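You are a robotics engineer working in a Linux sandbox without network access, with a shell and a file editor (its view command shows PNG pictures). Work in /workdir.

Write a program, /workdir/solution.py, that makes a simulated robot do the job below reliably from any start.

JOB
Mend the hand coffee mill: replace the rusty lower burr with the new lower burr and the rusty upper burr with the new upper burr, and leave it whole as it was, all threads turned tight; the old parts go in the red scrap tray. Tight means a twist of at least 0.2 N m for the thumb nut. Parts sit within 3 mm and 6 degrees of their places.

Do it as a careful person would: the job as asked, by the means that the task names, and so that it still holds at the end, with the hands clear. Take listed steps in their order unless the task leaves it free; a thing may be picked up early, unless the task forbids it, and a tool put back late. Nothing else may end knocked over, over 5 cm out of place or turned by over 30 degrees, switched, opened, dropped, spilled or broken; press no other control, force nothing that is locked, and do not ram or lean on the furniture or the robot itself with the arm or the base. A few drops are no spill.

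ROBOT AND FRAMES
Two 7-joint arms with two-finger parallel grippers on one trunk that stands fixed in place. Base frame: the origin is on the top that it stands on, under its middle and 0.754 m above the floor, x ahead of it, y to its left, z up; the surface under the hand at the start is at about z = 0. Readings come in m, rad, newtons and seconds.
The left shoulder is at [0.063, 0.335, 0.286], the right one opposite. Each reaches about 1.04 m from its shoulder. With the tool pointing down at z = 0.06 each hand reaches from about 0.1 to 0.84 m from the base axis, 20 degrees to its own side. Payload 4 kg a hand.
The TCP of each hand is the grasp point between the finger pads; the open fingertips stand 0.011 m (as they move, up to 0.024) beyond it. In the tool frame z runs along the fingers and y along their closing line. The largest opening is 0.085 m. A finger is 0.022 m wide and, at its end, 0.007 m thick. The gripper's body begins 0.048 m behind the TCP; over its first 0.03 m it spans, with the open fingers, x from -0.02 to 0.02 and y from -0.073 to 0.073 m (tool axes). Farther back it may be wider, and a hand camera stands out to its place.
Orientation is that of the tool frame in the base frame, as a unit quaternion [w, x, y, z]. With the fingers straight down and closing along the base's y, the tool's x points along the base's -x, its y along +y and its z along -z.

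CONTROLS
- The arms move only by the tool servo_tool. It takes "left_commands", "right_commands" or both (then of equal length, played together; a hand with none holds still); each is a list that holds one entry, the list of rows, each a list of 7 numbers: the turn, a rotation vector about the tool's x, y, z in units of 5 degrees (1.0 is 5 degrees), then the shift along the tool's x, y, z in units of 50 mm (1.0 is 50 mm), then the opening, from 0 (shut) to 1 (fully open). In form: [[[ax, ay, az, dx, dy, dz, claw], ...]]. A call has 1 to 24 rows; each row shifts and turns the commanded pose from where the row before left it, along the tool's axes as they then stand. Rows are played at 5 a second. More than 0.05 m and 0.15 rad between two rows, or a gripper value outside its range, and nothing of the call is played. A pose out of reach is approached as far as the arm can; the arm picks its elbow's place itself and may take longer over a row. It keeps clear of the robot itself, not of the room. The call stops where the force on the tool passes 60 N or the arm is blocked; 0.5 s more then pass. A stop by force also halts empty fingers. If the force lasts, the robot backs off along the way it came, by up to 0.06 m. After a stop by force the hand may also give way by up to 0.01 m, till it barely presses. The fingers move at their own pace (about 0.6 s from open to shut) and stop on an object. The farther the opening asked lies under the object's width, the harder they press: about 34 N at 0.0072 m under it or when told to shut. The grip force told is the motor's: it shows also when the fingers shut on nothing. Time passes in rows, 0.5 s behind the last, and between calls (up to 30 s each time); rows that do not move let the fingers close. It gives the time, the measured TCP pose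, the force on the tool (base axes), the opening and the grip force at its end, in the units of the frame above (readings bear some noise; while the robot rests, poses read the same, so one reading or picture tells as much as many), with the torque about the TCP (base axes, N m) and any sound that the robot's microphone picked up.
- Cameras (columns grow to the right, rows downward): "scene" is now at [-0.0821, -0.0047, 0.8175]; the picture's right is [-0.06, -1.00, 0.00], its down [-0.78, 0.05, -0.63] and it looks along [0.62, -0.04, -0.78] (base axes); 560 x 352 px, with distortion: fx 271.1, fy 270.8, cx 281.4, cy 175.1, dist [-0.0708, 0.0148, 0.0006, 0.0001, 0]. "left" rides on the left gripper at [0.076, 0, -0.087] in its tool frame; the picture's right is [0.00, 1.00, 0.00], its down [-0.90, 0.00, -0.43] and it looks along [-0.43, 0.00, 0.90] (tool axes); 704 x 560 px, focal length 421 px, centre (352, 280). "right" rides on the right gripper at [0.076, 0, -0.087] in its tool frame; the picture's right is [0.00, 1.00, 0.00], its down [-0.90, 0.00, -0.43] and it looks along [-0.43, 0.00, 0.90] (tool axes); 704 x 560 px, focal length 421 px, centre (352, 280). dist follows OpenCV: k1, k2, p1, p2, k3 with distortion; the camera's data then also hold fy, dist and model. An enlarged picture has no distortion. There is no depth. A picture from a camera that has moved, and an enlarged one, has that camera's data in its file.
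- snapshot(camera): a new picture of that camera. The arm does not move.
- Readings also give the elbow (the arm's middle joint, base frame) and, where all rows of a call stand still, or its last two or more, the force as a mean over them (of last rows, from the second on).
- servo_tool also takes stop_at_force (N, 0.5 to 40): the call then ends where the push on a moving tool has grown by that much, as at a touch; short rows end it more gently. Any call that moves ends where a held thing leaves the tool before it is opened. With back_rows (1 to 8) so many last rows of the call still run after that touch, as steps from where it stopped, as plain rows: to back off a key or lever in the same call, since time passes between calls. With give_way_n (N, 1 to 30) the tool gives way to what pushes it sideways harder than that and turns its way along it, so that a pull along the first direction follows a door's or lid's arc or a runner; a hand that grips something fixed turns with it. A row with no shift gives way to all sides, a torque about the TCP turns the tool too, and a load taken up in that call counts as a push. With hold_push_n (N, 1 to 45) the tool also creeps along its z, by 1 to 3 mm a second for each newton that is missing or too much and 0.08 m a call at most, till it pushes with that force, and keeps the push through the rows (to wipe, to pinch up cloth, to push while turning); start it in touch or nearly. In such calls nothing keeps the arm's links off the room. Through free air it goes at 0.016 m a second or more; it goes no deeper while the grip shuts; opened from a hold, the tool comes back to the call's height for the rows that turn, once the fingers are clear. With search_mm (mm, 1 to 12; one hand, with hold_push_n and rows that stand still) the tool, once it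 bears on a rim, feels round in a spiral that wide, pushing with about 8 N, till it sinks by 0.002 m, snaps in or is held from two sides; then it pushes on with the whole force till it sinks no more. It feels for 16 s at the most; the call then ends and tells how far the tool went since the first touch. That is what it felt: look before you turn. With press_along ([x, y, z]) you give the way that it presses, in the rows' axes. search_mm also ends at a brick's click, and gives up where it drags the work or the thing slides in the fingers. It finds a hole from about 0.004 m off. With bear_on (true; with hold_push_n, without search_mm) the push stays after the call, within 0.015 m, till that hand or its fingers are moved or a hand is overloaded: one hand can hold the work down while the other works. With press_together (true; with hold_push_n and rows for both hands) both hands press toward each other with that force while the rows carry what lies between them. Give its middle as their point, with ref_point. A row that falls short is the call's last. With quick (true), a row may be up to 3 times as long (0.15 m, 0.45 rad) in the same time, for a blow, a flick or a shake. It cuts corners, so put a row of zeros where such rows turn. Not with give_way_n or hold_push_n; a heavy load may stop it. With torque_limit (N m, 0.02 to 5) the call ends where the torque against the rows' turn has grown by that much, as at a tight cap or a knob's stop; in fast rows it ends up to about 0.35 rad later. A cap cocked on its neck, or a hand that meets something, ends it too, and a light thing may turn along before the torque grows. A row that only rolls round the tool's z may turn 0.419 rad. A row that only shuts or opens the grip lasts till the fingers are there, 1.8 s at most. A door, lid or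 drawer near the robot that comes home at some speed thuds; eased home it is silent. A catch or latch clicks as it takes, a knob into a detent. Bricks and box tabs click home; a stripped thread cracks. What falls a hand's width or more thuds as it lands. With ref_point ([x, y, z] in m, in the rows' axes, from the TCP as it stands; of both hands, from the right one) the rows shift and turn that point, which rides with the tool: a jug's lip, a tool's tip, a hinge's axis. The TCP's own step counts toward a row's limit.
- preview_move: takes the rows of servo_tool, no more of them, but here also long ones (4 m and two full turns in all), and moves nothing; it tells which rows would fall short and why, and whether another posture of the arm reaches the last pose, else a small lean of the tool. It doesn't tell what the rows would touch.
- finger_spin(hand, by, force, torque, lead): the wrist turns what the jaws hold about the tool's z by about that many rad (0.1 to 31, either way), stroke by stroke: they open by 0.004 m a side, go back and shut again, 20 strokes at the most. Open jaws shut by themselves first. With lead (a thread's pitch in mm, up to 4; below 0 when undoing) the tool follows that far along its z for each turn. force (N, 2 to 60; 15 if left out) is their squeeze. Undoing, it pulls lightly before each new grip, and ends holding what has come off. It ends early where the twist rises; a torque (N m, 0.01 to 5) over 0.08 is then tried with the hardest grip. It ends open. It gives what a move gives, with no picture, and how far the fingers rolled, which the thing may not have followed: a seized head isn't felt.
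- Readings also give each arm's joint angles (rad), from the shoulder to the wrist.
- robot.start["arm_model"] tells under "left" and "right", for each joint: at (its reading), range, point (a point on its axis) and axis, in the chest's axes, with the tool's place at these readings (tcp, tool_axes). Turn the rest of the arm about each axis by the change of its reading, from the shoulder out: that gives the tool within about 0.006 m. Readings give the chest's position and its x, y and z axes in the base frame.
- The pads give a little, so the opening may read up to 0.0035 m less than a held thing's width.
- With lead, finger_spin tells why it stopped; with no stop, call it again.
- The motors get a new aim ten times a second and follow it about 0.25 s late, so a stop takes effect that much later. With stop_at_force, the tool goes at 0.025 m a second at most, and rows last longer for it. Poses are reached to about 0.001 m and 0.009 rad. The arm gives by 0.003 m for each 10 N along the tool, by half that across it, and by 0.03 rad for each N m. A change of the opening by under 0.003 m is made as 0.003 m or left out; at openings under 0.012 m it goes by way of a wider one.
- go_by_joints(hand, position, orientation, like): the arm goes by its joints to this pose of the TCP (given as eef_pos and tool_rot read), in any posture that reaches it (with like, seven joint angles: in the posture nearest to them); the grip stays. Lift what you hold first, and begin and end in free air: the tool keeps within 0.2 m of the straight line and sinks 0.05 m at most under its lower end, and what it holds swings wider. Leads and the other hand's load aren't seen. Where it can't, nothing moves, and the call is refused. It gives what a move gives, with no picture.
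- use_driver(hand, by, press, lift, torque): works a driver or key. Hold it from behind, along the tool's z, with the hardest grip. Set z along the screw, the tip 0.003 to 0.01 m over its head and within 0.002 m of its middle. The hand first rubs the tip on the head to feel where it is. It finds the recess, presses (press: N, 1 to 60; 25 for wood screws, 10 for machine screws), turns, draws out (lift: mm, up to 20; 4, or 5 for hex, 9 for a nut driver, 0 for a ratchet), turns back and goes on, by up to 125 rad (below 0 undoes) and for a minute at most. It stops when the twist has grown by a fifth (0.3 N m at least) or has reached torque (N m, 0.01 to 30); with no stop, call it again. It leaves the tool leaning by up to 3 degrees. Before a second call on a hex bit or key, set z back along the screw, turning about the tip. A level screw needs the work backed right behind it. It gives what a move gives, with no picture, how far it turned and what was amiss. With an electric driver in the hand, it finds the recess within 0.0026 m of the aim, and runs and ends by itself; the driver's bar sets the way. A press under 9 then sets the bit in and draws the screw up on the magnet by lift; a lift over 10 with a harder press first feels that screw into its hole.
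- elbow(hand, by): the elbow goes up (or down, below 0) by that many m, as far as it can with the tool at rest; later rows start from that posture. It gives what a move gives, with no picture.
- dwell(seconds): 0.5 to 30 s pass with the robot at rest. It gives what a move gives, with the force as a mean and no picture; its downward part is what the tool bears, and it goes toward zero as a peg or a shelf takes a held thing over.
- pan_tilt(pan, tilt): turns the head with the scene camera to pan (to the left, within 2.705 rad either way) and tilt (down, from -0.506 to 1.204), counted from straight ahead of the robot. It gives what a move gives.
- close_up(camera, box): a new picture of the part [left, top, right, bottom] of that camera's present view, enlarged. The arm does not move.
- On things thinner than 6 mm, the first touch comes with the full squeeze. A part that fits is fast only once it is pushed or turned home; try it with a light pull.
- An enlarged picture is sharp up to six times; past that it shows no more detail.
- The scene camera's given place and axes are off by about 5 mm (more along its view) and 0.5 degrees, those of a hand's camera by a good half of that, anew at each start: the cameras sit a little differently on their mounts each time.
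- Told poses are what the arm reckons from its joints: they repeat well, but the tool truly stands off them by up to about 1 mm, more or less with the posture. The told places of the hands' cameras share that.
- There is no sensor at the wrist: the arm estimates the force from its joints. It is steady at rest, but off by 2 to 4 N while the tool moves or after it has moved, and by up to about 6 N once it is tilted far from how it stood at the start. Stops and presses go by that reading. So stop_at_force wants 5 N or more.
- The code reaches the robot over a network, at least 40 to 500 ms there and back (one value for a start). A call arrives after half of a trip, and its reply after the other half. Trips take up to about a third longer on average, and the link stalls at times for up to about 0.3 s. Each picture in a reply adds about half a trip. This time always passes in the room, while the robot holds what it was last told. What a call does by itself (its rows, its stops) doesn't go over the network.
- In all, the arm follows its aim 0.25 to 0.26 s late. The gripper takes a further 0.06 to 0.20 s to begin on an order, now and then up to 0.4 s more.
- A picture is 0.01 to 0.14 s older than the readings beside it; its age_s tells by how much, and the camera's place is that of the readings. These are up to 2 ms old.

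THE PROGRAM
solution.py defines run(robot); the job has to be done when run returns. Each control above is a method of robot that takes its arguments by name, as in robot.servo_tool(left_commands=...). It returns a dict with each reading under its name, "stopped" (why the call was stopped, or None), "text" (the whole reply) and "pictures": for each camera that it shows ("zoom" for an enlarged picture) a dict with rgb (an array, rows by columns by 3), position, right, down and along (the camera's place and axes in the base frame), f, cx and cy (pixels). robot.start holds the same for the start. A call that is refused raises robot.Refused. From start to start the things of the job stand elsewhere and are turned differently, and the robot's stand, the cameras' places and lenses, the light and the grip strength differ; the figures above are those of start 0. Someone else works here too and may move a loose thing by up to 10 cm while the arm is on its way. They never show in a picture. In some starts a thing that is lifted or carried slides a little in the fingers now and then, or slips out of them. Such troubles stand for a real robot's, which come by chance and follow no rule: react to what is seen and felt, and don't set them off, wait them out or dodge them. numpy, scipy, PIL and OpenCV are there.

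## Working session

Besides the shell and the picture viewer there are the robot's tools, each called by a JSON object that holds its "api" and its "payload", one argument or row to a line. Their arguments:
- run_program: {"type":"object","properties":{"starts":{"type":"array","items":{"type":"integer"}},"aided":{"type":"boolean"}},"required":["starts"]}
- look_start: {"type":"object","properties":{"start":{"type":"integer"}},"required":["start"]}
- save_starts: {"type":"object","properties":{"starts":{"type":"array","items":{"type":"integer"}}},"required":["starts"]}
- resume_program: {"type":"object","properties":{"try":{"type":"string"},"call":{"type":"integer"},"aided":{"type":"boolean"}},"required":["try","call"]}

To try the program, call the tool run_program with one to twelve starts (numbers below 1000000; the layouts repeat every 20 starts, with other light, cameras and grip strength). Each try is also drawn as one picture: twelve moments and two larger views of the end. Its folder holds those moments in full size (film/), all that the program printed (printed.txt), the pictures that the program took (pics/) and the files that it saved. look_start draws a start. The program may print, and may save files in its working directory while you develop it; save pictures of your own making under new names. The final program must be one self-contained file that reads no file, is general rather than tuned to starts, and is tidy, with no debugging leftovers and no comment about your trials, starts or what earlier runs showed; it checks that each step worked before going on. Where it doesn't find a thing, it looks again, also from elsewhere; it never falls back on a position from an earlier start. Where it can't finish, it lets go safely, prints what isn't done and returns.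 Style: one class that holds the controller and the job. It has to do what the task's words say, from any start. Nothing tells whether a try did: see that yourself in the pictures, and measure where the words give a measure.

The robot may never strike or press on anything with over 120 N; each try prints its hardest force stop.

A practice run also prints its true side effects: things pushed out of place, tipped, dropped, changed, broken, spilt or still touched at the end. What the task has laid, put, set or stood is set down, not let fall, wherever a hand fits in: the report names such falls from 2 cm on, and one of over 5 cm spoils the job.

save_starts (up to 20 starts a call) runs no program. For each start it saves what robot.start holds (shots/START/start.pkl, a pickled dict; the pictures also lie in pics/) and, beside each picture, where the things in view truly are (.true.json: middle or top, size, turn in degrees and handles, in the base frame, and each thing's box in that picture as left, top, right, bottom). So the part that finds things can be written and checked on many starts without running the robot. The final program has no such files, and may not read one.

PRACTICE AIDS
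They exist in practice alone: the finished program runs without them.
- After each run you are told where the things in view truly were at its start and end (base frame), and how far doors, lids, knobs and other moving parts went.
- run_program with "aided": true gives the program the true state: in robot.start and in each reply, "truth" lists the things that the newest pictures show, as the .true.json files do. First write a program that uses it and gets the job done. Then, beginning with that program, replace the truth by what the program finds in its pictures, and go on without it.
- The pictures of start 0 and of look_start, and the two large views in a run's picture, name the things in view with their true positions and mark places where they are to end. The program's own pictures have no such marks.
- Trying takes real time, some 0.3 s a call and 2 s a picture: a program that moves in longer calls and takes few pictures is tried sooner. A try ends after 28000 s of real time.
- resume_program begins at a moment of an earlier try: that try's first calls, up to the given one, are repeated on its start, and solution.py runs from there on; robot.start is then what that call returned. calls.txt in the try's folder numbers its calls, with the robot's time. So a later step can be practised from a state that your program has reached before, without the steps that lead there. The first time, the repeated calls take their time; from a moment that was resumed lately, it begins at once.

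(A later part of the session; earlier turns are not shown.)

{"api": "run_program", "payload": {
  "starts": [0,1,2,3,4,8,12,13,14,58],
  "aided": true
}}

```text
start 0: the program ran to its end; ended at 567 s after 200 calls; force stops 0; side effects: none; picture: runs/026_start0/film.png
truly, at the start (base frame, m): new lower burr middle [0.486, -0.175, 0.019], turned 176.0 degrees; new upper burr middle [0.545, -0.25, 0.023], turned 90.0 degrees; burr housing middle [0.505, 0.02, 0.139], turned 90.0 degrees; bean hopper middle [0.505, 0.02, 0.191], turned 90.0 degrees; mill crank middle [0.505, 0.064, 0.246], turned 90.0 degrees; thumb nut middle [0.505, 0.02, 0.247], turned 90.0 degrees; rusty upper burr middle [0.505, 0.02, 0.14], turned 90.0 degrees; mill scrap top [0.545, 0.275, 0.016], turned 90.0 degrees; coffee mill leaflet middle [0.175, 0.02, 0.133], turned 90.0 degrees; coffee mill base middle [0.508, 0.02, 0.131], turned 90.0 degrees
truly, at the end (base frame, m): new lower burr middle [0.486, -0.175, 0.019], turned 176.0 degrees; new upper burr middle [0.545, -0.25, 0.023], turned 90.0 degrees; burr housing middle [0.505, 0.02, 0.139], turned 90.0 degrees; bean hopper middle [0.505, 0.02, 0.191], turned 90.0 degrees; mill crank middle [0.505, 0.064, 0.244], turned 91.0 degrees; thumb nut middle [0.386, -0.089, 0.021], turned 30.0 degrees; rusty upper burr middle [0.505, 0.02, 0.14], turned 90.0 degrees; mill scrap top [0.545, 0.275, 0.016], turned 90.0 degrees; coffee mill base middle [0.508, 0.02, 0.131], turned 90.0 degrees; oak work board middle [0.48, 0.02, 0.006], turned 90.0 degrees; red scrap tray middle [0.545, 0.275, 0.025], turned 90.0 degrees; coffee mill leaflet middle [0.175, 0.02, 0.133], turned 90.0 degrees
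RIG FAILED the right hand did not get where it should
LIES [116] crank True 0 [ 404.7 -199.2   13.6] lean 3.0 yaw 90.7 [(0.62, 0, 91), (0.4, 80, 178), (0.4, 160, -89)] cpu 4 TRUE [0.406, -0.244, 0.033] [0.009, 0.057] yaw -89.0 tilt 2
RECOVERED crank done  TRUE [0.406, -0.244, 0.033] [0.009, 0.057] yaw -89.0 tilt 2
RIG FAILED the right hand did not get where it should
LIES [151] crank True 0 [ 403.3 -200.7   14.1] lean 1.5 yaw 90.7 [(0.58, 0, 91), (0.39, 80, -180), (0.42, 160, -89)] cpu 3 TRUE [0.405, -0.245, 0.033] [0.009, 0.057] yaw -89.0 tilt 2
RECOVERED crank done  TRUE [0.405, -0.245, 0.033] [0.009, 0.057] yaw -89.0 tilt 2
RIG FAILED the right hand did not get where it should
LIES [179] crank True 0 [ 403.8 -201.2   16. ] lean 3.0 yaw 91.0 [(0.56, 0, 91), (0.35, 80, 180), (0.42, 160, -89)] cpu 4 TRUE [0.406, -0.244, 0.033] [0.009, 0.057] yaw -89.0 tilt 2
RECOVERED crank done  TRUE [0.505, 0.064, 0.244] [0.22, 0.269] yaw 91.0 tilt 3

start 1: the program ran to its end; ended at 920 s after 273 calls; force stops 0; side effects: none; picture: runs/026_start1/film.png
truly, at the start (base frame, m): new lower burr middle [0.674, -0.278, 0.013], turned -77.0 degrees; new upper burr middle [0.595, -0.3, 0.023], turned 90.0 degrees; burr housing middle [0.555, -0.03, 0.139], turned 90.0 degrees; bean hopper middle [0.555, -0.03, 0.191], turned 90.0 degrees; mill crank middle [0.555, 0.014, 0.246], turned 90.0 degrees; thumb nut middle [0.555, -0.03, 0.247], turned 90.0 degrees; mill scrap top [0.595, 0.225, 0.016], turned 90.0 degrees; coffee mill leaflet middle [0.225, -0.03, 0.133], turned 90.0 degrees; coffee mill base middle [0.558, -0.03, 0.131], turned 90.0 degrees; oak work board middle [0.53, -0.03, 0.006], turned 90.0 degrees
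truly, at the end (base frame, m): new lower burr middle [0.674, -0.278, 0.013], turned -77.0 degrees; new upper burr middle [0.595, -0.3, 0.023], turned 90.0 degrees; burr housing middle [0.555, -0.03, 0.139], turned 90.0 degrees; bean hopper middle [0.555, -0.03, 0.191], turned 90.0 degrees; mill crank middle [0.655, 0.243, 0.02], turned -141.0 degrees; thumb nut middle [0.474, -0.18, 0.021], turned 30.0 degrees; rusty upper burr middle [0.555, -0.03, 0.14], turned 90.0 degrees; mill scrap top [0.6, 0.225, 0.016], turned 92.0 degrees; red scrap tray middle [0.6, 0.225, 0.025], turned 92.0 degrees; coffee mill base middle [0.558, -0.03, 0.131], turned 90.0 degrees; coffee mill leaflet middle [0.225, -0.03, 0.133], turned 90.0 degrees; oak work board middle [0.53, -0.03, 0.006], turned 90.0 degrees; icing tip middle [0.18, -0.33, 0.019], turned 99.0 degrees
 [-0.028, 0.067] yaw -141.0 tilt 144
LIES [214] crank False 0 [555.3 -29.6 224. ] lean 0.0 yaw -90.2 [(0.59, 80, 180), (0.46, 0, 90), (0.41, 160, -88)] cpu 11 TRUE [0.655, 0.243, 0.02] [-0.028, 0.067] yaw -141.0 tilt 144
LIES [218] crank False 0 [555.3 -29.6 224. ] lean 0.0 yaw -90.2 [(0.41, 80, -180), (0.41, 160, -89), (0.41, 0, 90)] cpu 11 TRUE [0.655, 0.243, 0.02] [-0.028, 0.067] yaw -141.0 tilt 144
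LIES [222] crank False 0 [555.3 -29.6 224. ] lean 0.0 yaw -90.2 [(0.48, 80, 180), (0.46, 160, 85), (0.4, 0, 89)] cpu 8 TRUE [0.655, 0.243, 0.02] [-0.028, 0.067] yaw -141.0 tilt 144
LIES [228] crank False 0 [555.3 -29.6 224. ] lean 0.0 yaw -90.2 [(0.38, 0, 90), (0.42, 80, 180), (0.38, 160, -57)] cpu 8 TRUE [0.655, 0.243, 0.02] [-0.028, 0.067] yaw -141.0 tilt 144
LIES [233] crank False 0 [555.3 -29.6 224. ] lean 0.0 yaw -90.2 [(0.36, 80, 0), (0.41, 160, -148), (0.36, 0, -140)] cpu 10 TRUE [0.655, 0.243, 0.02] [-0.028, 0.067] yaw -141.0 tilt 144
LIES [238] crank False 0 [555.3 -29.6 224. ] lean 0.0 yaw -90.2 [(0.36, 80, 179), (0.42, 160, -147), (0.36, 0, 55)] cpu 11 TRUE [0.655, 0.243, 0.02] [-0.028, 0.067] yaw -141.0 tilt 144
LIES [245] crank False 0 [555.3 -29.6 224. ] lean 0.0 yaw -90.2 [(0.45, 80, 180), (0.41, 0, 0), (0.36, 160, 1)] cpu 11 TRUE [0.655, 0.243, 0.02] [-0.028, 0.067] yaw -141.0 tilt 144
LIES [250] crank False 0 [555.3 -29.6 224. ] lean 0.0 yaw -90.2 [(0.35, 80, 127), (0.37, 0, 53), (0.41, 160, -137)] cpu 10 TRUE [0.655, 0.243, 0.02] [-0.028, 0.067] yaw -141.0 tilt 144
LIES [254] crank False 0 [555.3 -29.6 224. ] lean 0.0 yaw -90.2 [(0.39, 80, 124), (0.43, 160, -140), (0.37, 0, 34)] cpu 9 TRUE [0.655, 0.243, 0.02] [-0.028, 0.067] yaw -141.0 tilt 144
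LIES [263] crank False 0 [555.3 -29.6 224. ] lean 0.0 yaw -90.2 [(0.56, 80, 179), (0.41, 0, 90), (0.46, 160, -91)] cpu 10 TRUE [0.655, 0.243, 0.02] [-0.028, 0.067] yaw -141.0 tilt 144
LIES [267] crank False 0 [555.3 -29.6 224. ] lean 0.0 yaw -90.2 [(0.42, 80, 180), (0.39, 0, 90), (0.39, 160, -93)] cpu 9 TRUE [0.655, 0.243, 0.02] [-0.028, 0.067] yaw -141.0 tilt 144
LIES [271] crank False 0 [555.3 -29.6 224. ] lean 0.0 yaw -90.2 [(0.43, 80, 76), (0.44, 0, 179), (0.38, 160, 93)] cpu 8 TRUE [0.655, 0.243, 0.02] [-0.028, 0.067] yaw -141.0 tilt 144
875, in track_down
    if not self.examine(hand, name) and not self.examine(OTHER[hand], name):
                                            ~~~~~~~~~~~~^^^^^^^^^^^^^^^^^^^
  File "solution.py", line 1530, in examine
    raise KeyError("lost")
KeyError: 'lost'

start 2: the program ran to its end; ended at 717 s after 293 calls; force stops 0; side effects: none; picture: runs/026_start2/film.png
truly, at the start (base frame, m): new lower burr middle [0.711, -0.258, 0.007], turned 14.0 degrees; new upper burr middle [0.595, -0.3, 0.023], turned 90.0 degrees; burr housing middle [0.555, -0.03, 0.139], turned 90.0 degrees; bean hopper middle [0.555, -0.03, 0.191], turned 90.0 degrees; mill crank middle [0.555, 0.014, 0.246], turned 90.0 degrees; thumb nut middle [0.555, -0.03, 0.247], turned 90.0 degrees; mill scrap top [0.595, 0.225, 0.016], turned 90.0 degrees; coffee mill leaflet middle [0.225, -0.03, 0.133], turned 90.0 degrees; coffee mill base middle [0.558, -0.03, 0.131], turned 90.0 degrees; oak work board middle [0.53, -0.03, 0.006], turned 90.0 degrees; icing tip middle [0.18, -0.33, 0.019], turned 99.0 degrees; red scrap tray middle [0.595, 0.225, 0.025], turned 90.0 degrees
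truly, at the end (base frame, m): new lower burr middle [0.711, -0.258, 0.007], turned 14.0 degrees; new upper burr middle [0.595, -0.3, 0.023], turned 90.0 degrees; burr housing middle [0.556, -0.028, 0.139], turned 90.0 degrees; bean hopper middle [0.557, -0.027, 0.191], turned 90.0 degrees; mill crank middle [0.555, 0.015, 0.244], turned 91.0 degrees; thumb nut middle [0.475, -0.18, 0.021], turned 34.0 degrees; rusty upper burr middle [0.555, -0.03, 0.14], turned 90.0 degrees; mill scrap top [0.595, 0.225, 0.016], turned 90.0 degrees; coffee mill base middle [0.558, -0.03, 0.131], turned 90.0 degrees; oak work board middle [0.53, -0.03, 0.006], turned 90.0 degrees; red scrap tray middle [0.595, 0.225, 0.025], turned 90.0 degrees; coffee mill leaflet middle [0.225, -0.03, 0.133], turned 90.0 degrees
Mishap: the thumb nut slipped out of the fingers.
NUT 1 96 None  TRUE [0.555, -0.03, 0.252] [0.243, 0.261] yaw 151.0 tilt 0
RIG FAILED the right hand did not get where it should
LIES [142] crank True 0 [ 516.7 -270.4   12.4] lean 3.0 yaw 45.2 [(0.69, 0, 45), (0.36, 80, -45), (0.45, 160, -135)] cpu 5 TRUE [0.484, -0.302, 0.033] [0.009, 0.057] yaw -135.0 tilt 2
RECOVERED crank done  TRUE [0.484, -0.302, 0.033] [0.009, 0.057] yaw -135.0 tilt 2
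RIG FAILED the right hand did not get where it should
LIES [174] crank True 0 [ 517.2 -269.5   12.1] lean 3.1 yaw 45.3 [(0.69, 0, 45), (0.38, 80, 179), (0.43, 160, -134)] cpu 4 TRUE [0.485, -0.301, 0.033] [0.009, 0.057] yaw -135.0 tilt 2
RECOVERED crank done  TRUE [0.527, -0.263, 0.033] [0.009, 0.057] yaw -134.0 tilt 2
DROPPED crank right 85 8  TRUE [0.568, -0.194, 0.025] [0.005, 0.044] yaw -165.0 tilt 76
LIES [205] crank False 0 [ 529.2 -110.    12. ] lean 0.0 yaw -90.2 [(0.43, 0, 180), (0.71, 80, 105), (0.4, 160, -160)] cpu 9 TRUE [0.568, -0.194, 0.025] [0.005, 0.044] yaw -165.0 tilt 76
LIES [209] crank False 0 [ 529.2 -110.    12. ] lean 0.0 yaw -90.2 [(0.48, 0, 0), (0.57, 80, 90), (0.43, 160, 180)] cpu 9 TRUE [0.568, -0.194, 0.025] [0.005, 0.044] yaw -165.0 tilt 76
LIES [213] crank True 80 [ 568.9 -193.2   12.4] lean 5.2 yaw 105.1 [(0.45, 0, -180), (0.59, 80, 105), (0.37, 160, 58)] cpu 7 TRUE [0.568, -0.194, 0.025] [0.005, 0.044] yaw -165.0 tilt 76
Mishap: the fingers met something above the crank.
LIES [226] crank True 80 [ 569.4 -193.7   11.1] lean 3.0 yaw 105.1 [(0.43, 0, -180), (0.55, 80, 158), (0.37, 160, 91)] cpu 6 TRUE [0.568, -0.194, 0.025] [0.005, 0.044] yaw -165.0 tilt 76
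LIES [247] crank True 80 [ 494.9 -248.6   10.9] lean 4.9 yaw 115.4 [(0.33, 0, 24), (0.54, 80, 115), (0.32, 160, 31)] cpu 4 TRUE [0.493, -0.249, 0.025] [0.005, 0.044] yaw -155.0 tilt 76
LIES [272] crank True 0 [ 516.5 -270.6   12.1] lean 3.1 yaw 45.1 [(0.68, 0, 45), (0.4, 80, 89), (0.43, 160, -135)] cpu 5 TRUE [0.484, -0.302, 0.033] [0.009, 0.057] yaw -135.0 tilt 2
RECOVERED crank done  TRUE [0.555, 0.015, 0.244] [0.219, 0.269] yaw 91.0 tilt 3

start 3: the program ran to its end; ended at 1579 s after 530 calls; force stops 0; side effects: mill scrap is still touched; picture: runs/026_start3/film.png
truly, at the start (base frame, m): new lower burr middle [0.518, -0.26, 0.019], turned -31.0 degrees; new upper burr middle [0.595, -0.3, 0.023], turned 90.0 degrees; burr housing middle [0.555, -0.03, 0.139], turned 90.0 degrees; bean hopper middle [0.555, -0.03, 0.191], turned 90.0 degrees; mill crank middle [0.555, 0.014, 0.246], turned 90.0 degrees; thumb nut middle [0.555, -0.03, 0.247], turned 90.0 degrees; mill scrap top [0.595, 0.225, 0.016], turned 90.0 degrees; coffee mill leaflet middle [0.225, -0.03, 0.133], turned 90.0 degrees; coffee mill base middle [0.558, -0.03, 0.131], turned 90.0 degrees; oak work board middle [0.53, -0.03, 0.006], turned 90.0 degrees; red scrap tray middle [0.595, 0.225, 0.025], turned 90.0 degrees
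truly, at the end (base frame, m): new lower burr middle [0.518, -0.26, 0.019], turned -31.0 degrees; new upper burr middle [0.595, -0.3, 0.023], turned 90.0 degrees; burr housing middle [0.555, -0.03, 0.139], turned 90.0 degrees; bean hopper middle [0.555, -0.031, 0.191], turned 91.0 degrees; mill crank middle [0.566, 0.176, 0.024], turned -99.0 degrees; thumb nut middle [0.475, -0.18, 0.021], turned 32.0 degrees; rusty upper burr middle [0.555, -0.03, 0.14], turned 90.0 degrees; mill scrap top [0.595, 0.225, 0.016], turned 90.0 degrees; red scrap tray middle [0.595, 0.225, 0.025], turned 90.0 degrees; coffee mill base middle [0.558, -0.03, 0.131], turned 90.0 degrees; oak work board middle [0.53, -0.03, 0.006], turned 90.0 degrees; coffee mill leaflet middle [0.225, -0.03, 0.133], turned 90.0 degrees; icing tip middle [0.18, -0.33, 0.019], turned 99.0 degrees
] crank False 0 [555.2 -29.6 224. ] lean 0.0 yaw -90.5 [(0.43, 0, 0), (0.42, 80, 90), (0.43, 160, -158)] cpu 7 TRUE [0.566, 0.176, 0.024] [-0.013, 0.061] yaw -99.0 tilt 163
LIES [409] crank False 0 [555.2 -29.6 224. ] lean 0.0 yaw -90.5 [(0.48, 0, -13), (0.5, 80, 88), (0.44, 160, 29)] cpu 7 TRUE [0.566, 0.176, 0.024] [-0.013, 0.061] yaw -99.0 tilt 163
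LIES [413] crank False 0 [555.2 -29.6 224. ] lean 0.0 yaw -90.5 [(0.42, 0, 23), (0.52, 80, -5), (0.43, 160, 172)] cpu 7 TRUE [0.566, 0.176, 0.024] [-0.013, 0.061] yaw -99.0 tilt 163
LIES [423] crank True 160 [566.2 178.6  12.8] lean 4.3 yaw -99.6 [(0.47, 0, -3), (0.62, 80, -1), (0.71, 160, -100)] cpu 5 TRUE [0.566, 0.176, 0.024] [-0.013, 0.061] yaw -99.0 tilt 163
Mishap: the fingers met something above the crank.
LIES [435] crank True 160 [566.3 178.9  13. ] lean 4.4 yaw -99.6 [(0.37, 0, -33), (0.66, 80, 1), (0.7, 160, -100)] cpu 5 TRUE [0.566, 0.176, 0.024] [-0.013, 0.061] yaw -99.0 tilt 163
Mishap: the fingers met something above the crank.
LIES [447] crank True 160 [566.2 178.8  13.3] lean 4.1 yaw -99.6 [(0.34, 0, -22), (0.53, 80, -1), (0.73, 160, -100)] cpu 4 TRUE [0.566, 0.176, 0.024] [-0.013, 0.061] yaw -99.0 tilt 163
Mishap: the fingers met something above the crank.
LIES [464] crank True 160 [566.1 178.7  12.5] lean 4.5 yaw -99.7 [(0.35, 0, -29), (0.58, 80, -1), (0.72, 160, -100)] cpu 4 TRUE [0.566, 0.176, 0.024] [-0.013, 0.061] yaw -99.0 tilt 163
Mishap: the fingers met something above the crank.
LIES [475] crank True 160 [565.8 177.2  10.4] lean 4.2 yaw -99.8 [(0.34, 0, -16), (0.58, 80, -1), (0.61, 160, -99)] cpu 4 TRUE [0.566, 0.176, 0.024] [-0.013, 0.061] yaw -99.0 tilt 163
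Mishap: the fingers met something above the crank.
LIES [487] crank True 160 [566.2 178.8  12.6] lean 4.6 yaw -99.7 [(0.35, 0, -5), (0.63, 80, 1), (0.7, 160, -100)] cpu 4 TRUE [0.566, 0.176, 0.024] [-0.013, 0.061] yaw -99.0 tilt 163
Mishap: the fingers met something above the crank.
LIES [506] crank True 160 [566.5 179.   13.8] lean 4.2 yaw -99.7 [(0.35, 0, -16), (0.52, 80, 0), (0.73, 160, -100)] cpu 5 TRUE [0.566, 0.176, 0.024] [-0.013, 0.061] yaw -99.0 tilt 163
Mishap: the fingers met something above the crank.
LIES [523] crank True 160 [566.3 178.9  13.2] lean 4.4 yaw -99.7 [(0.38, 0, -4), (0.51, 80, 1), (0.72, 160, -100)] cpu 4 TRUE [0.566, 0.176, 0.024] [-0.013, 0.061] yaw -99.0 tilt 163
Mishap: the fingers met something above the crank.
RECOVERED crank failed  TRUE [0.566, 0.176, 0.024] [-0.013, 0.061] yaw -99.0 tilt 163

start 4: the program ran to its end; ended at 1212 s after 557 calls; force stops 0; side effects: none; picture: runs/026_start4/film.png
truly, at the start (base frame, m): new lower burr middle [0.46, -0.247, 0.019], turned -100.0 degrees; new upper burr middle [0.545, -0.25, 0.023], turned 90.0 degrees; burr housing middle [0.505, 0.02, 0.139], turned 90.0 degrees; bean hopper middle [0.505, 0.02, 0.191], turned 90.0 degrees; mill crank middle [0.505, 0.064, 0.246], turned 90.0 degrees; thumb nut middle [0.505, 0.02, 0.247], turned 90.0 degrees; rusty upper burr middle [0.505, 0.02, 0.14], turned 90.0 degrees; mill scrap top [0.545, 0.275, 0.016], turned 90.0 degrees; coffee mill leaflet middle [0.175, 0.02, 0.133], turned 90.0 degrees; coffee mill base middle [0.508, 0.02, 0.131], turned 90.0 degrees
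truly, at the end (base frame, m): new lower burr middle [0.46, -0.247, 0.019], turned -100.0 degrees; new upper burr middle [0.545, -0.25, 0.023], turned 90.0 degrees; burr housing middle [0.505, 0.02, 0.139], turned 90.0 degrees; bean hopper middle [0.505, 0.02, 0.191], turned 90.0 degrees; mill crank middle [0.504, 0.064, 0.245], turned 91.0 degrees; thumb nut middle [0.425, -0.131, 0.021], turned 80.0 degrees; rusty upper burr middle [0.505, 0.02, 0.14], turned 90.0 degrees; mill scrap top [0.546, 0.28, 0.016], turned 88.0 degrees; coffee mill base middle [0.508, 0.02, 0.131], turned 90.0 degrees; oak work board middle [0.48, 0.02, 0.006], turned 90.0 degrees; red scrap tray middle [0.546, 0.28, 0.025], turned 88.0 degrees; coffee mill leaflet middle [0.174, 0.02, 0.133], turned 90.0 degrees
 0), (0.8, 0, 0)] cpu 2 TRUE [0.425, -0.131, 0.021] [0.012, 0.03] yaw 80.0 tilt 0
DROPPED crank right 0 1  TRUE [0.5, 0.146, 0.027] [-0.015, 0.069] yaw -90.0 tilt 155
Mishap: the fingers did not close on the crank.
Mishap: the fingers did not close on the crank.
Mishap: the fingers did not close on the crank.
Mishap: the fingers did not close on the crank.
LIES [320] crank True 160 [501.6 145.7  15.8] lean 5.2 yaw -89.6 [(0.46, 0, 45), (0.44, 80, -89), (0.59, 160, -90)] cpu 7 TRUE [0.5, 0.146, 0.027] [-0.015, 0.069] yaw -90.0 tilt 155
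LIES [348] crank True 160 [425.1 284.2  11.6] lean 0.6 yaw -89.8 [(0.52, 0, 90), (0.46, 80, 91), (0.71, 160, -90)] cpu 5 TRUE [0.426, 0.284, 0.022] [-0.016, 0.061] yaw -90.0 tilt 160
LIES [372] crank True 80 [421.4 298.   13.7] lean 3.9 yaw -128.5 [(0.45, 0, 37), (0.57, 80, 90), (0.45, 160, 2)] cpu 4 TRUE [0.422, 0.298, 0.025] [0.005, 0.044] yaw -40.0 tilt 76
Mishap: the crank slipped out of the fingers.
LIES [396] crank True 0 [433.  249.1  12.1] lean 2.1 yaw 102.9 [(0.61, 0, 103), (0.66, 80, -2), (0.43, 160, -77)] cpu 5 TRUE [0.443, 0.207, 0.033] [0.009, 0.057] yaw -77.0 tilt 2
RECOVERED crank done  TRUE [0.443, 0.207, 0.033] [0.009, 0.057] yaw -77.0 tilt 2
DROPPED crank left 0 17  TRUE [0.456, 0.226, 0.025] [0.005, 0.044] yaw 91.0 tilt 76
Mishap: the fingers did not close on the crank.
Mishap: the fingers did not close on the crank.
RECOVERED crank done  TRUE [0.456, 0.226, 0.025] [0.005, 0.044] yaw 91.0 tilt 76
RIG FAILED the fingers met something above the crank
LIES [481] crank False 0 [473.5 184.5  12. ] lean 0.0 yaw -88.4 [(0.36, 0, 153), (0.46, 80, -179), (0.36, 160, 91)] cpu 5 TRUE [0.456, 0.226, 0.025] [0.005, 0.044] yaw 91.0 tilt 76
LIES [485] crank False 0 [473.5 184.5  12. ] lean 0.0 yaw -88.4 [(0.35, 0, -117), (0.46, 80, -179), (0.43, 160, -48)] cpu 4 TRUE [0.456, 0.226, 0.025] [0.005, 0.044] yaw 91.0 tilt 76
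LIES [489] crank False 0 [473.5 184.5  12. ] lean 0.0 yaw -88.4 [(0.36, 0, 92), (0.5, 80, 0), (0.39, 160, -5)] cpu 4 TRUE [0.456, 0.226, 0.025] [0.005, 0.044] yaw 91.0 tilt 76
LIES [500] crank True 80 [455.6 225.4  12. ] lean 4.3 yaw -178.8 [(0.37, 0, -87), (0.54, 80, -179), (0.4, 160, 97)] cpu 4 TRUE [0.456, 0.226, 0.025] [0.005, 0.044] yaw 91.0 tilt 76
LIES [524] crank True 0 [454.4 156.6  12.6] lean 2.4 yaw -44.9 [(0.7, 0, -45), (0.48, 80, 1), (0.45, 160, 92)] cpu 6 TRUE [0.423, 0.189, 0.033] [0.009, 0.057] yaw 135.0 tilt 2
RECOVERED crank done  TRUE [0.504, 0.064, 0.245] [0.221, 0.268] yaw 91.0 tilt 2

start 8: the program ran to its end; ended at 606 s after 216 calls; force stops 0; side effects: none; picture: runs/026_start8/film.png
truly, at the start (base frame, m): new lower burr middle [0.511, -0.216, 0.019], turned 111.0 degrees; new upper burr middle [0.595, -0.25, 0.023], turned 90.0 degrees; burr housing middle [0.555, 0.02, 0.139], turned 90.0 degrees; bean hopper middle [0.555, 0.02, 0.191], turned 90.0 degrees; mill crank middle [0.555, 0.064, 0.246], turned 90.0 degrees; thumb nut middle [0.555, 0.02, 0.247], turned 90.0 degrees; mill scrap top [0.595, 0.275, 0.016], turned 90.0 degrees; coffee mill leaflet middle [0.225, 0.02, 0.133], turned 90.0 degrees; coffee mill base middle [0.558, 0.02, 0.131], turned 90.0 degrees; red scrap tray middle [0.595, 0.275, 0.025], turned 90.0 degrees; oak work board middle [0.53, 0.02, 0.006], turned 90.0 degrees
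truly, at the end (base frame, m): new lower burr middle [0.511, -0.216, 0.019], turned 112.0 degrees; new upper burr middle [0.595, -0.25, 0.023], turned 90.0 degrees; burr housing middle [0.555, 0.02, 0.139], turned 90.0 degrees; bean hopper middle [0.555, 0.02, 0.191], turned 90.0 degrees; mill crank middle [0.554, 0.064, 0.244], turned 91.0 degrees; thumb nut middle [0.475, -0.13, 0.021], turned 31.0 degrees; rusty upper burr middle [0.555, 0.02, 0.14], turned 90.0 degrees; mill scrap top [0.595, 0.275, 0.016], turned 90.0 degrees; coffee mill base middle [0.557, 0.02, 0.131], turned 90.0 degrees; oak work board middle [0.53, 0.02, 0.006], turned 90.0 degrees; red scrap tray middle [0.595, 0.275, 0.025], turned 90.0 degrees; coffee mill leaflet middle [0.225, 0.02, 0.133], turned 90.0 degrees
RIG FAILED the right hand did not get where it should
LIES [124] crank True 0 [ 613.9 -180.2   12.9] lean 2.7 yaw -44.5 [(0.71, 0, -44), (0.54, 80, 89), (0.42, 160, -5)] cpu 6 TRUE [0.583, -0.148, 0.033] [0.009, 0.057] yaw 136.0 tilt 2
RECOVERED crank done  TRUE [0.599, -0.175, 0.033] [0.009, 0.057] yaw 134.0 tilt 2
RIG FAILED the right hand did not get where it should
LIES [162] crank True 0 [ 506.9 -141.1   12.5] lean 2.2 yaw -179.2 [(0.7, 0, -179), (0.44, 80, 90), (0.41, 160, 144)] cpu 7 TRUE [0.552, -0.14, 0.033] [0.009, 0.057] yaw 1.0 tilt 2
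RECOVERED crank done  TRUE [0.552, -0.14, 0.033] [0.009, 0.057] yaw 1.0 tilt 2
RIG FAILED the right hand did not get where it should
LIES [194] crank True 0 [ 614.3 -181.5   13. ] lean 2.5 yaw -44.5 [(0.68, 0, -180), (0.63, 80, 90), (0.42, 160, -120)] cpu 6 TRUE [0.583, -0.15, 0.033] [0.009, 0.057] yaw 136.0 tilt 2
RECOVERED crank done  TRUE [0.554, 0.064, 0.244] [0.22, 0.269] yaw 91.0 tilt 3

start 12: the program ran to its end; ended at 961 s after 313 calls; force stops 0; side effects: none; picture: runs/026_start12/film.png
truly, at the start (base frame, m): new lower burr middle [0.622, -0.18, 0.013], turned 97.0 degrees; new upper burr middle [0.545, -0.25, 0.023], turned 90.0 degrees; burr housing middle [0.505, 0.02, 0.139], turned 90.0 degrees; bean hopper middle [0.505, 0.02, 0.191], turned 90.0 degrees; mill crank middle [0.505, 0.064, 0.246], turned 90.0 degrees; thumb nut middle [0.505, 0.02, 0.247], turned 90.0 degrees; rusty upper burr middle [0.505, 0.02, 0.14], turned 90.0 degrees; mill scrap top [0.545, 0.275, 0.016], turned 90.0 degrees; coffee mill leaflet middle [0.175, 0.02, 0.133], turned 90.0 degrees; coffee mill base middle [0.508, 0.02, 0.131], turned 90.0 degrees; red scrap tray middle [0.545, 0.275, 0.025], turned 90.0 degrees; oak work board middle [0.48, 0.02, 0.006], turned 90.0 degrees
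truly, at the end (base frame, m): new lower burr middle [0.622, -0.18, 0.013], turned 97.0 degrees; new upper burr middle [0.545, -0.25, 0.023], turned 90.0 degrees; burr housing middle [0.505, 0.021, 0.139], turned 90.0 degrees; bean hopper middle [0.504, 0.022, 0.191], turned 88.0 degrees; mill crank middle [0.483, 0.013, 0.224], turned 51.0 degrees; thumb nut middle [0.425, -0.13, 0.021], turned 31.0 degrees; mill scrap top [0.545, 0.275, 0.016], turned 90.0 degrees; red scrap tray middle [0.545, 0.275, 0.025], turned 90.0 degrees; coffee mill base middle [0.508, 0.02, 0.131], turned 90.0 degrees; oak work board middle [0.48, 0.02, 0.006], turned 90.0 degrees
(0.39, 160, -84), (0.48, 0, 56)] cpu 7 TRUE [0.483, 0.013, 0.224] [0.17, 0.278] yaw 51.0 tilt 48
LIES [243] crank False 0 [489.3 -27.9  12. ] lean 0.0 yaw -90.1 [(0.5, 80, 90), (0.52, 160, -89), (0.44, 0, -26)] cpu 8 TRUE [0.483, 0.013, 0.224] [0.17, 0.278] yaw 51.0 tilt 48
LIES [253] crank False 0 [489.3 -27.9  12. ] lean 0.0 yaw -90.1 [(0.44, 80, 57), (0.39, 160, 2), (0.39, 0, 180)] cpu 10 TRUE [0.483, 0.013, 0.224] [0.17, 0.278] yaw 51.0 tilt 48
LIES [257] crank False 0 [489.3 -27.9  12. ] lean 0.0 yaw -90.1 [(0.41, 0, 179), (0.51, 80, 109), (0.39, 160, -178)] cpu 10 TRUE [0.483, 0.013, 0.224] [0.17, 0.278] yaw 51.0 tilt 48
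LIES [261] crank False 0 [489.3 -27.9  12. ] lean 0.0 yaw -90.1 [(0.48, 80, 3), (0.42, 160, -92), (0.44, 0, 91)] cpu 11 TRUE [0.483, 0.013, 0.224] [0.17, 0.278] yaw 51.0 tilt 48
LIES [268] crank False 0 [489.3 -27.9  12. ] lean 0.0 yaw -90.1 [(0.45, 0, 90), (0.54, 80, 91), (0.49, 160, 178)] cpu 4 TRUE [0.483, 0.013, 0.224] [0.17, 0.278] yaw 51.0 tilt 48
LIES [274] crank False 0 [489.3 -27.9  12. ] lean 0.0 yaw -90.1 [(0.5, 80, 179), (0.41, 0, 89), (0.41, 160, -87)] cpu 3 TRUE [0.483, 0.013, 0.224] [0.17, 0.278] yaw 51.0 tilt 48
LIES [281] crank False 0 [489.3 -27.9  12. ] lean 0.0 yaw -90.1 [(0.38, 160, -2), (0.5, 80, 0), (0.36, 0, 8)] cpu 8 TRUE [0.483, 0.013, 0.224] [0.17, 0.278] yaw 51.0 tilt 48
LIES [285] crank False 0 [489.3 -27.9  12. ] lean 0.0 yaw -90.1 [(0.53, 80, 1), (0.49, 160, 90), (0.45, 0, -90)] cpu 8 TRUE [0.483, 0.013, 0.224] [0.17, 0.278] yaw 51.0 tilt 48
LIES [289] crank False 0 [489.3 -27.9  12. ] lean 0.0 yaw -90.1 [(0.47, 80, 90), (0.39, 160, 179), (0.42, 0, 0)] cpu 11 TRUE [0.483, 0.013, 0.224] [0.17, 0.278] yaw 51.0 tilt 48
LIES [298] crank False 0 [489.3 -27.9  12. ] lean 0.0 yaw -90.1 [(0.44, 80, 90), (0.49, 160, -12), (0.51, 0, 90)] cpu 8 TRUE [0.483, 0.013, 0.224] [0.17, 0.278] yaw 51.0 tilt 48
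LIES [303] crank False 0 [489.3 -27.9  12. ] lean 0.0 yaw -90.1 [(0.44, 0, -91), (0.43, 80, -179), (0.44, 160, 135)] cpu 5 TRUE [0.483, 0.013, 0.224] [0.17, 0.278] yaw 51.0 tilt 48
LIES [309] crank False 0 [489.3 -27.9  12. ] lean 0.0 yaw -90.1 [(0.55, 80, -179), (0.53, 160, -133), (0.46, 0, 121)] cpu 4 TRUE [0.483, 0.013, 0.224] [0.17, 0.278] yaw 51.0 tilt 48
875, in track_down
    if not self.examine(hand, name) and not self.examine(OTHER[hand], name):
                                            ~~~~~~~~~~~~^^^^^^^^^^^^^^^^^^^
  File "solution.py", line 1530, in examine
    raise KeyError("lost")
KeyError: 'lost'

start 13: the program ran to its end; ended at 527 s after 204 calls; force stops 0; side effects: none; picture: runs/026_start13/film.png
truly, at the start (base frame, m): new lower burr middle [0.542, -0.219, 0.019], turned 175.0 degrees; new upper burr middle [0.595, -0.3, 0.023], turned 90.0 degrees; burr housing middle [0.555, -0.03, 0.139], turned 90.0 degrees; bean hopper middle [0.555, -0.03, 0.191], turned 90.0 degrees; mill crank middle [0.555, 0.014, 0.246], turned 90.0 degrees; thumb nut middle [0.555, -0.03, 0.247], turned 90.0 degrees; mill scrap top [0.595, 0.225, 0.016], turned 90.0 degrees; coffee mill leaflet middle [0.225, -0.03, 0.133], turned 90.0 degrees
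truly, at the end (base frame, m): new lower burr middle [0.542, -0.219, 0.019], turned 175.0 degrees; new upper burr middle [0.595, -0.3, 0.023], turned 90.0 degrees; burr housing middle [0.555, -0.03, 0.139], turned 90.0 degrees; bean hopper middle [0.555, -0.03, 0.191], turned 90.0 degrees; mill crank middle [0.554, 0.014, 0.244], turned 91.0 degrees; thumb nut middle [0.435, -0.14, 0.021], turned 31.0 degrees; rusty upper burr middle [0.555, -0.03, 0.14], turned 90.0 degrees; mill scrap top [0.595, 0.225, 0.016], turned 90.0 degrees; coffee mill base middle [0.558, -0.03, 0.131], turned 90.0 degrees; oak work board middle [0.53, -0.03, 0.006], turned 90.0 degrees; red scrap tray middle [0.595, 0.225, 0.025], turned 90.0 degrees; coffee mill leaflet middle [0.225, -0.03, 0.133], turned 90.0 degrees
RIG FAILED the right hand did not get where it should
LIES [118] crank True 0 [ 454.4 -228.2   10.7] lean 3.4 yaw 90.4 [(0.71, 0, 90), (0.43, 80, 91), (0.46, 160, -89)] cpu 5 TRUE [0.455, -0.274, 0.033] [0.009, 0.057] yaw -90.0 tilt 2
RECOVERED crank done  TRUE [0.455, -0.274, 0.033] [0.009, 0.057] yaw -90.0 tilt 2
RIG FAILED the right hand did not get where it should
LIES [146] crank True 0 [ 453.6 -228.1   12.1] lean 3.1 yaw 90.7 [(0.75, 0, 91), (0.41, 80, 83), (0.44, 160, -90)] cpu 5 TRUE [0.455, -0.274, 0.033] [0.009, 0.057] yaw -89.0 tilt 2
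RECOVERED crank done  TRUE [0.455, -0.274, 0.033] [0.009, 0.057] yaw -89.0 tilt 2
RIG FAILED the right hand did not get where it should
LIES [178] crank True 0 [ 454.  -228.3   12.3] lean 3.6 yaw 90.4 [(0.72, 0, 90), (0.44, 80, 87), (0.44, 160, -90)] cpu 5 TRUE [0.455, -0.274, 0.033] [0.009, 0.057] yaw -89.0 tilt 2
RECOVERED crank done  TRUE [0.554, 0.014, 0.244] [0.22, 0.269] yaw 91.0 tilt 3

start 14: the program ran to its end; ended at 1322 s after 617 calls; force stops 0; side effects: none; picture: runs/026_start14/film.png
truly, at the start (base frame, m): new lower burr middle [0.566, -0.326, 0.017], turned 93.0 degrees; new upper burr middle [0.545, -0.25, 0.023], turned 90.0 degrees; burr housing middle [0.505, 0.02, 0.139], turned 90.0 degrees; bean hopper middle [0.505, 0.02, 0.191], turned 90.0 degrees; mill crank middle [0.505, 0.064, 0.246], turned 90.0 degrees; thumb nut middle [0.505, 0.02, 0.247], turned 90.0 degrees; rusty upper burr middle [0.505, 0.02, 0.14], turned 90.0 degrees; mill scrap top [0.545, 0.275, 0.016], turned 90.0 degrees; coffee mill base middle [0.508, 0.02, 0.131], turned 90.0 degrees; red scrap tray middle [0.545, 0.275, 0.025], turned 90.0 degrees; coffee mill leaflet middle [0.175, 0.02, 0.133], turned 90.0 degrees; oak work board middle [0.48, 0.02, 0.006], turned 90.0 degrees
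truly, at the end (base frame, m): new lower burr middle [0.566, -0.326, 0.017], turned 93.0 degrees; new upper burr middle [0.545, -0.25, 0.023], turned 90.0 degrees; burr housing middle [0.505, 0.019, 0.139], turned 90.0 degrees; bean hopper middle [0.505, 0.018, 0.191], turned 90.0 degrees; mill crank middle [0.504, 0.064, 0.244], turned 91.0 degrees; thumb nut middle [0.385, -0.091, 0.021], turned 31.0 degrees; rusty upper burr middle [0.505, 0.02, 0.14], turned 90.0 degrees; mill scrap top [0.55, 0.294, 0.016], turned 86.0 degrees; coffee mill base middle [0.508, 0.02, 0.131], turned 90.0 degrees; oak work board middle [0.48, 0.02, 0.006], turned 90.0 degrees; red scrap tray middle [0.55, 0.294, 0.025], turned 86.0 degrees; coffee mill leaflet middle [0.175, 0.02, 0.133], turned 90.0 degrees
ED crank left 15 4  TRUE [0.491, 0.192, 0.025] [0.005, 0.044] yaw -66.0 tilt 76
LIES [475] crank False 0 [504.9  23.  224. ] lean 0.0 yaw -90.1 [(0.46, 0, -90), (0.44, 80, -1), (0.42, 160, 93)] cpu 9 TRUE [0.491, 0.192, 0.025] [0.005, 0.044] yaw -66.0 tilt 76
LIES [479] crank False 0 [504.9  23.  224. ] lean 0.0 yaw -90.1 [(0.46, 0, 0), (0.42, 80, 90), (0.4, 160, -3)] cpu 8 TRUE [0.491, 0.192, 0.025] [0.005, 0.044] yaw -66.0 tilt 76
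LIES [483] crank False 0 [504.9  23.  224. ] lean 0.0 yaw -90.1 [(0.52, 0, -90), (0.45, 80, -90), (0.41, 160, 64)] cpu 8 TRUE [0.491, 0.192, 0.025] [0.005, 0.044] yaw -66.0 tilt 76
LIES [491] crank False 0 [504.9  23.  224. ] lean 0.0 yaw -90.1 [(0.47, 0, -90), (0.46, 80, -180), (0.38, 160, 90)] cpu 9 TRUE [0.491, 0.192, 0.025] [0.005, 0.044] yaw -66.0 tilt 76
LIES [495] crank False 0 [504.9  23.  224. ] lean 0.0 yaw -90.1 [(0.42, 0, 90), (0.42, 80, 179), (0.38, 160, 92)] cpu 8 TRUE [0.491, 0.192, 0.025] [0.005, 0.044] yaw -66.0 tilt 76
LIES [499] crank False 0 [504.9  23.  224. ] lean 0.0 yaw -90.1 [(0.6, 0, 61), (0.4, 80, -90), (0.35, 160, 0)] cpu 8 TRUE [0.491, 0.192, 0.025] [0.005, 0.044] yaw -66.0 tilt 76
LIES [505] crank False 0 [504.9  23.  224. ] lean 0.0 yaw -90.1 [(0.43, 0, 180), (0.42, 80, 90), (0.33, 160, -9)] cpu 11 TRUE [0.491, 0.192, 0.025] [0.005, 0.044] yaw -66.0 tilt 76
LIES [509] crank False 0 [504.9  23.  224. ] lean 0.0 yaw -90.1 [(0.44, 0, 179), (0.38, 80, 92), (0.3, 160, 86)] cpu 11 TRUE [0.491, 0.192, 0.025] [0.005, 0.044] yaw -66.0 tilt 76
LIES [513] crank False 0 [504.9  23.  224. ] lean 0.0 yaw -90.1 [(0.4, 0, 180), (0.41, 80, 90), (0.36, 160, -11)] cpu 12 TRUE [0.491, 0.192, 0.025] [0.005, 0.044] yaw -66.0 tilt 76
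LIES [521] crank False 0 [504.9  23.  224. ] lean 0.0 yaw -90.1 [(0.41, 0, 180), (0.4, 80, -90), (0.54, 160, -104)] cpu 8 TRUE [0.491, 0.192, 0.025] [0.005, 0.044] yaw -66.0 tilt 76
LIES [525] crank True 80 [490.2 191.4  11.2] lean 5.1 yaw -155.5 [(0.42, 0, 91), (0.6, 80, -156), (0.47, 160, 177)] cpu 4 TRUE [0.491, 0.192, 0.025] [0.005, 0.044] yaw -66.0 tilt 76
LIES [557] crank True 80 [405.9 283.4  13. ] lean 5.8 yaw -134.3 [(0.4, 0, 151), (0.58, 80, -134), (0.37, 160, 90)] cpu 4 TRUE [0.407, 0.284, 0.025] [0.005, 0.044] yaw -45.0 tilt 76
LIES [583] crank True 0 [424.7 263.3  12.4] lean 2.7 yaw 88.7 [(0.69, 0, 89), (0.5, 80, -4), (0.49, 160, -91)] cpu 4 TRUE [0.424, 0.219, 0.033] [0.009, 0.057] yaw -91.0 tilt 2
RECOVERED crank done  TRUE [0.504, 0.064, 0.244] [0.22, 0.269] yaw 91.0 tilt 3

start 58: the program ran to its end; ended at 2570 s after 879 calls; force stops 0; side effects: mill crank was dropped, not set down; picture: runs/026_start58/film.png
truly, at the start (base frame, m): new lower burr middle [0.512, -0.332, 0.015], turned 160.0 degrees; new upper burr middle [0.545, -0.25, 0.023], turned 90.0 degrees; burr housing middle [0.505, 0.02, 0.139], turned 90.0 degrees; bean hopper middle [0.505, 0.02, 0.191], turned 90.0 degrees; mill crank middle [0.505, 0.064, 0.246], turned 90.0 degrees; thumb nut middle [0.505, 0.02, 0.247], turned 90.0 degrees; rusty upper burr middle [0.505, 0.02, 0.14], turned 90.0 degrees; mill scrap top [0.545, 0.275, 0.016], turned 90.0 degrees; coffee mill leaflet middle [0.175, 0.02, 0.133], turned 90.0 degrees
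truly, at the end (base frame, m): new lower burr middle [0.512, -0.332, 0.015], turned 160.0 degrees; new upper burr middle [0.545, -0.25, 0.023], turned 90.0 degrees; burr housing middle [0.505, 0.02, 0.139], turned 90.0 degrees; bean hopper middle [0.505, 0.019, 0.191], turned 90.0 degrees; mill crank middle [0.474, 0.213, 0.025], turned -68.0 degrees; thumb nut middle [0.424, -0.13, 0.021], turned 33.0 degrees; rusty upper burr middle [0.505, 0.02, 0.14], turned 90.0 degrees; mill scrap top [0.546, 0.278, 0.016], turned 89.0 degrees; coffee mill leaflet middle [0.175, 0.02, 0.133], turned 90.0 degrees; red scrap tray middle [0.546, 0.278, 0.025], turned 89.0 degrees; icing tip middle [0.13, -0.28, 0.019], turned 99.0 degrees; coffee mill base middle [0.508, 0.02, 0.131], turned 90.0 degrees; oak work board middle [0.48, 0.02, 0.006], turned 90.0 degrees
, 0), (0.41, 80, 90), (0.41, 160, -179)] cpu 8 TRUE [0.474, 0.213, 0.025] [0.005, 0.044] yaw -68.0 tilt 76
LIES [779] crank False 0 [504.7  21.3 224. ] lean 0.0 yaw -85.2 [(0.48, 0, 0), (0.56, 80, 90), (0.4, 160, -3)] cpu 8 TRUE [0.474, 0.213, 0.025] [0.005, 0.044] yaw -68.0 tilt 76
LIES [787] crank False 0 [504.7  21.3 224. ] lean 0.0 yaw -85.2 [(0.41, 0, -90), (0.41, 80, 0), (0.37, 160, 89)] cpu 9 TRUE [0.474, 0.213, 0.025] [0.005, 0.044] yaw -68.0 tilt 76
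Mishap: the right hand did not get where it should.
LIES [805] crank False 0 [504.7  21.3 224. ] lean 0.0 yaw -85.2 [(0.43, 0, -90), (0.47, 80, -1), (0.41, 160, 74)] cpu 5 TRUE [0.474, 0.213, 0.025] [0.005, 0.044] yaw -68.0 tilt 76
LIES [809] crank False 0 [504.7  21.3 224. ] lean 0.0 yaw -85.2 [(0.5, 0, 0), (0.46, 80, 90), (0.39, 160, -179)] cpu 5 TRUE [0.474, 0.213, 0.025] [0.005, 0.044] yaw -68.0 tilt 76
LIES [813] crank False 0 [504.7  21.3 224. ] lean 0.0 yaw -85.2 [(0.44, 0, 0), (0.48, 80, 90), (0.43, 160, 166)] cpu 5 TRUE [0.474, 0.213, 0.025] [0.005, 0.044] yaw -68.0 tilt 76
LIES [821] crank False 0 [504.7  21.3 224. ] lean 0.0 yaw -85.2 [(0.47, 0, -90), (0.49, 80, -179), (0.37, 160, 91)] cpu 6 TRUE [0.474, 0.213, 0.025] [0.005, 0.044] yaw -68.0 tilt 76
LIES [825] crank False 0 [504.7  21.3 224. ] lean 0.0 yaw -85.2 [(0.47, 0, -90), (0.4, 80, 180), (0.37, 160, 90)] cpu 6 TRUE [0.474, 0.213, 0.025] [0.005, 0.044] yaw -68.0 tilt 76
Mishap: the right hand did not get where it should.
LIES [843] crank False 0 [504.7  21.3 224. ] lean 0.0 yaw -85.2 [(0.42, 0, -90), (0.44, 80, 0), (0.37, 160, 92)] cpu 6 TRUE [0.474, 0.213, 0.025] [0.005, 0.044] yaw -68.0 tilt 76
LIES [847] crank False 0 [504.7  21.3 224. ] lean 0.0 yaw -85.2 [(0.5, 0, 0), (0.43, 80, 90), (0.38, 160, -1)] cpu 6 TRUE [0.474, 0.213, 0.025] [0.005, 0.044] yaw -68.0 tilt 76
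LIES [851] crank False 0 [504.7  21.3 224. ] lean 0.0 yaw -85.2 [(0.45, 0, -90), (0.4, 80, 17), (0.37, 160, 81)] cpu 5 TRUE [0.474, 0.213, 0.025] [0.005, 0.044] yaw -68.0 tilt 76
LIES [859] crank False 0 [504.7  21.3 224. ] lean 0.0 yaw -85.2 [(0.45, 0, -90), (0.58, 80, 179), (0.38, 160, 90)] cpu 6 TRUE [0.474, 0.213, 0.025] [0.005, 0.044] yaw -68.0 tilt 76
LIES [863] crank False 0 [504.7  21.3 224. ] lean 0.0 yaw -85.2 [(0.39, 0, 90), (0.42, 80, -178), (0.36, 160, 89)] cpu 6 TRUE [0.474, 0.213, 0.025] [0.005, 0.044] yaw -68.0 tilt 76
Mishap: the right hand did not get where it should.
RECOVERED crank failed  TRUE [0.474, 0.213, 0.025] [0.005, 0.044] yaw -68.0 tilt 76
```

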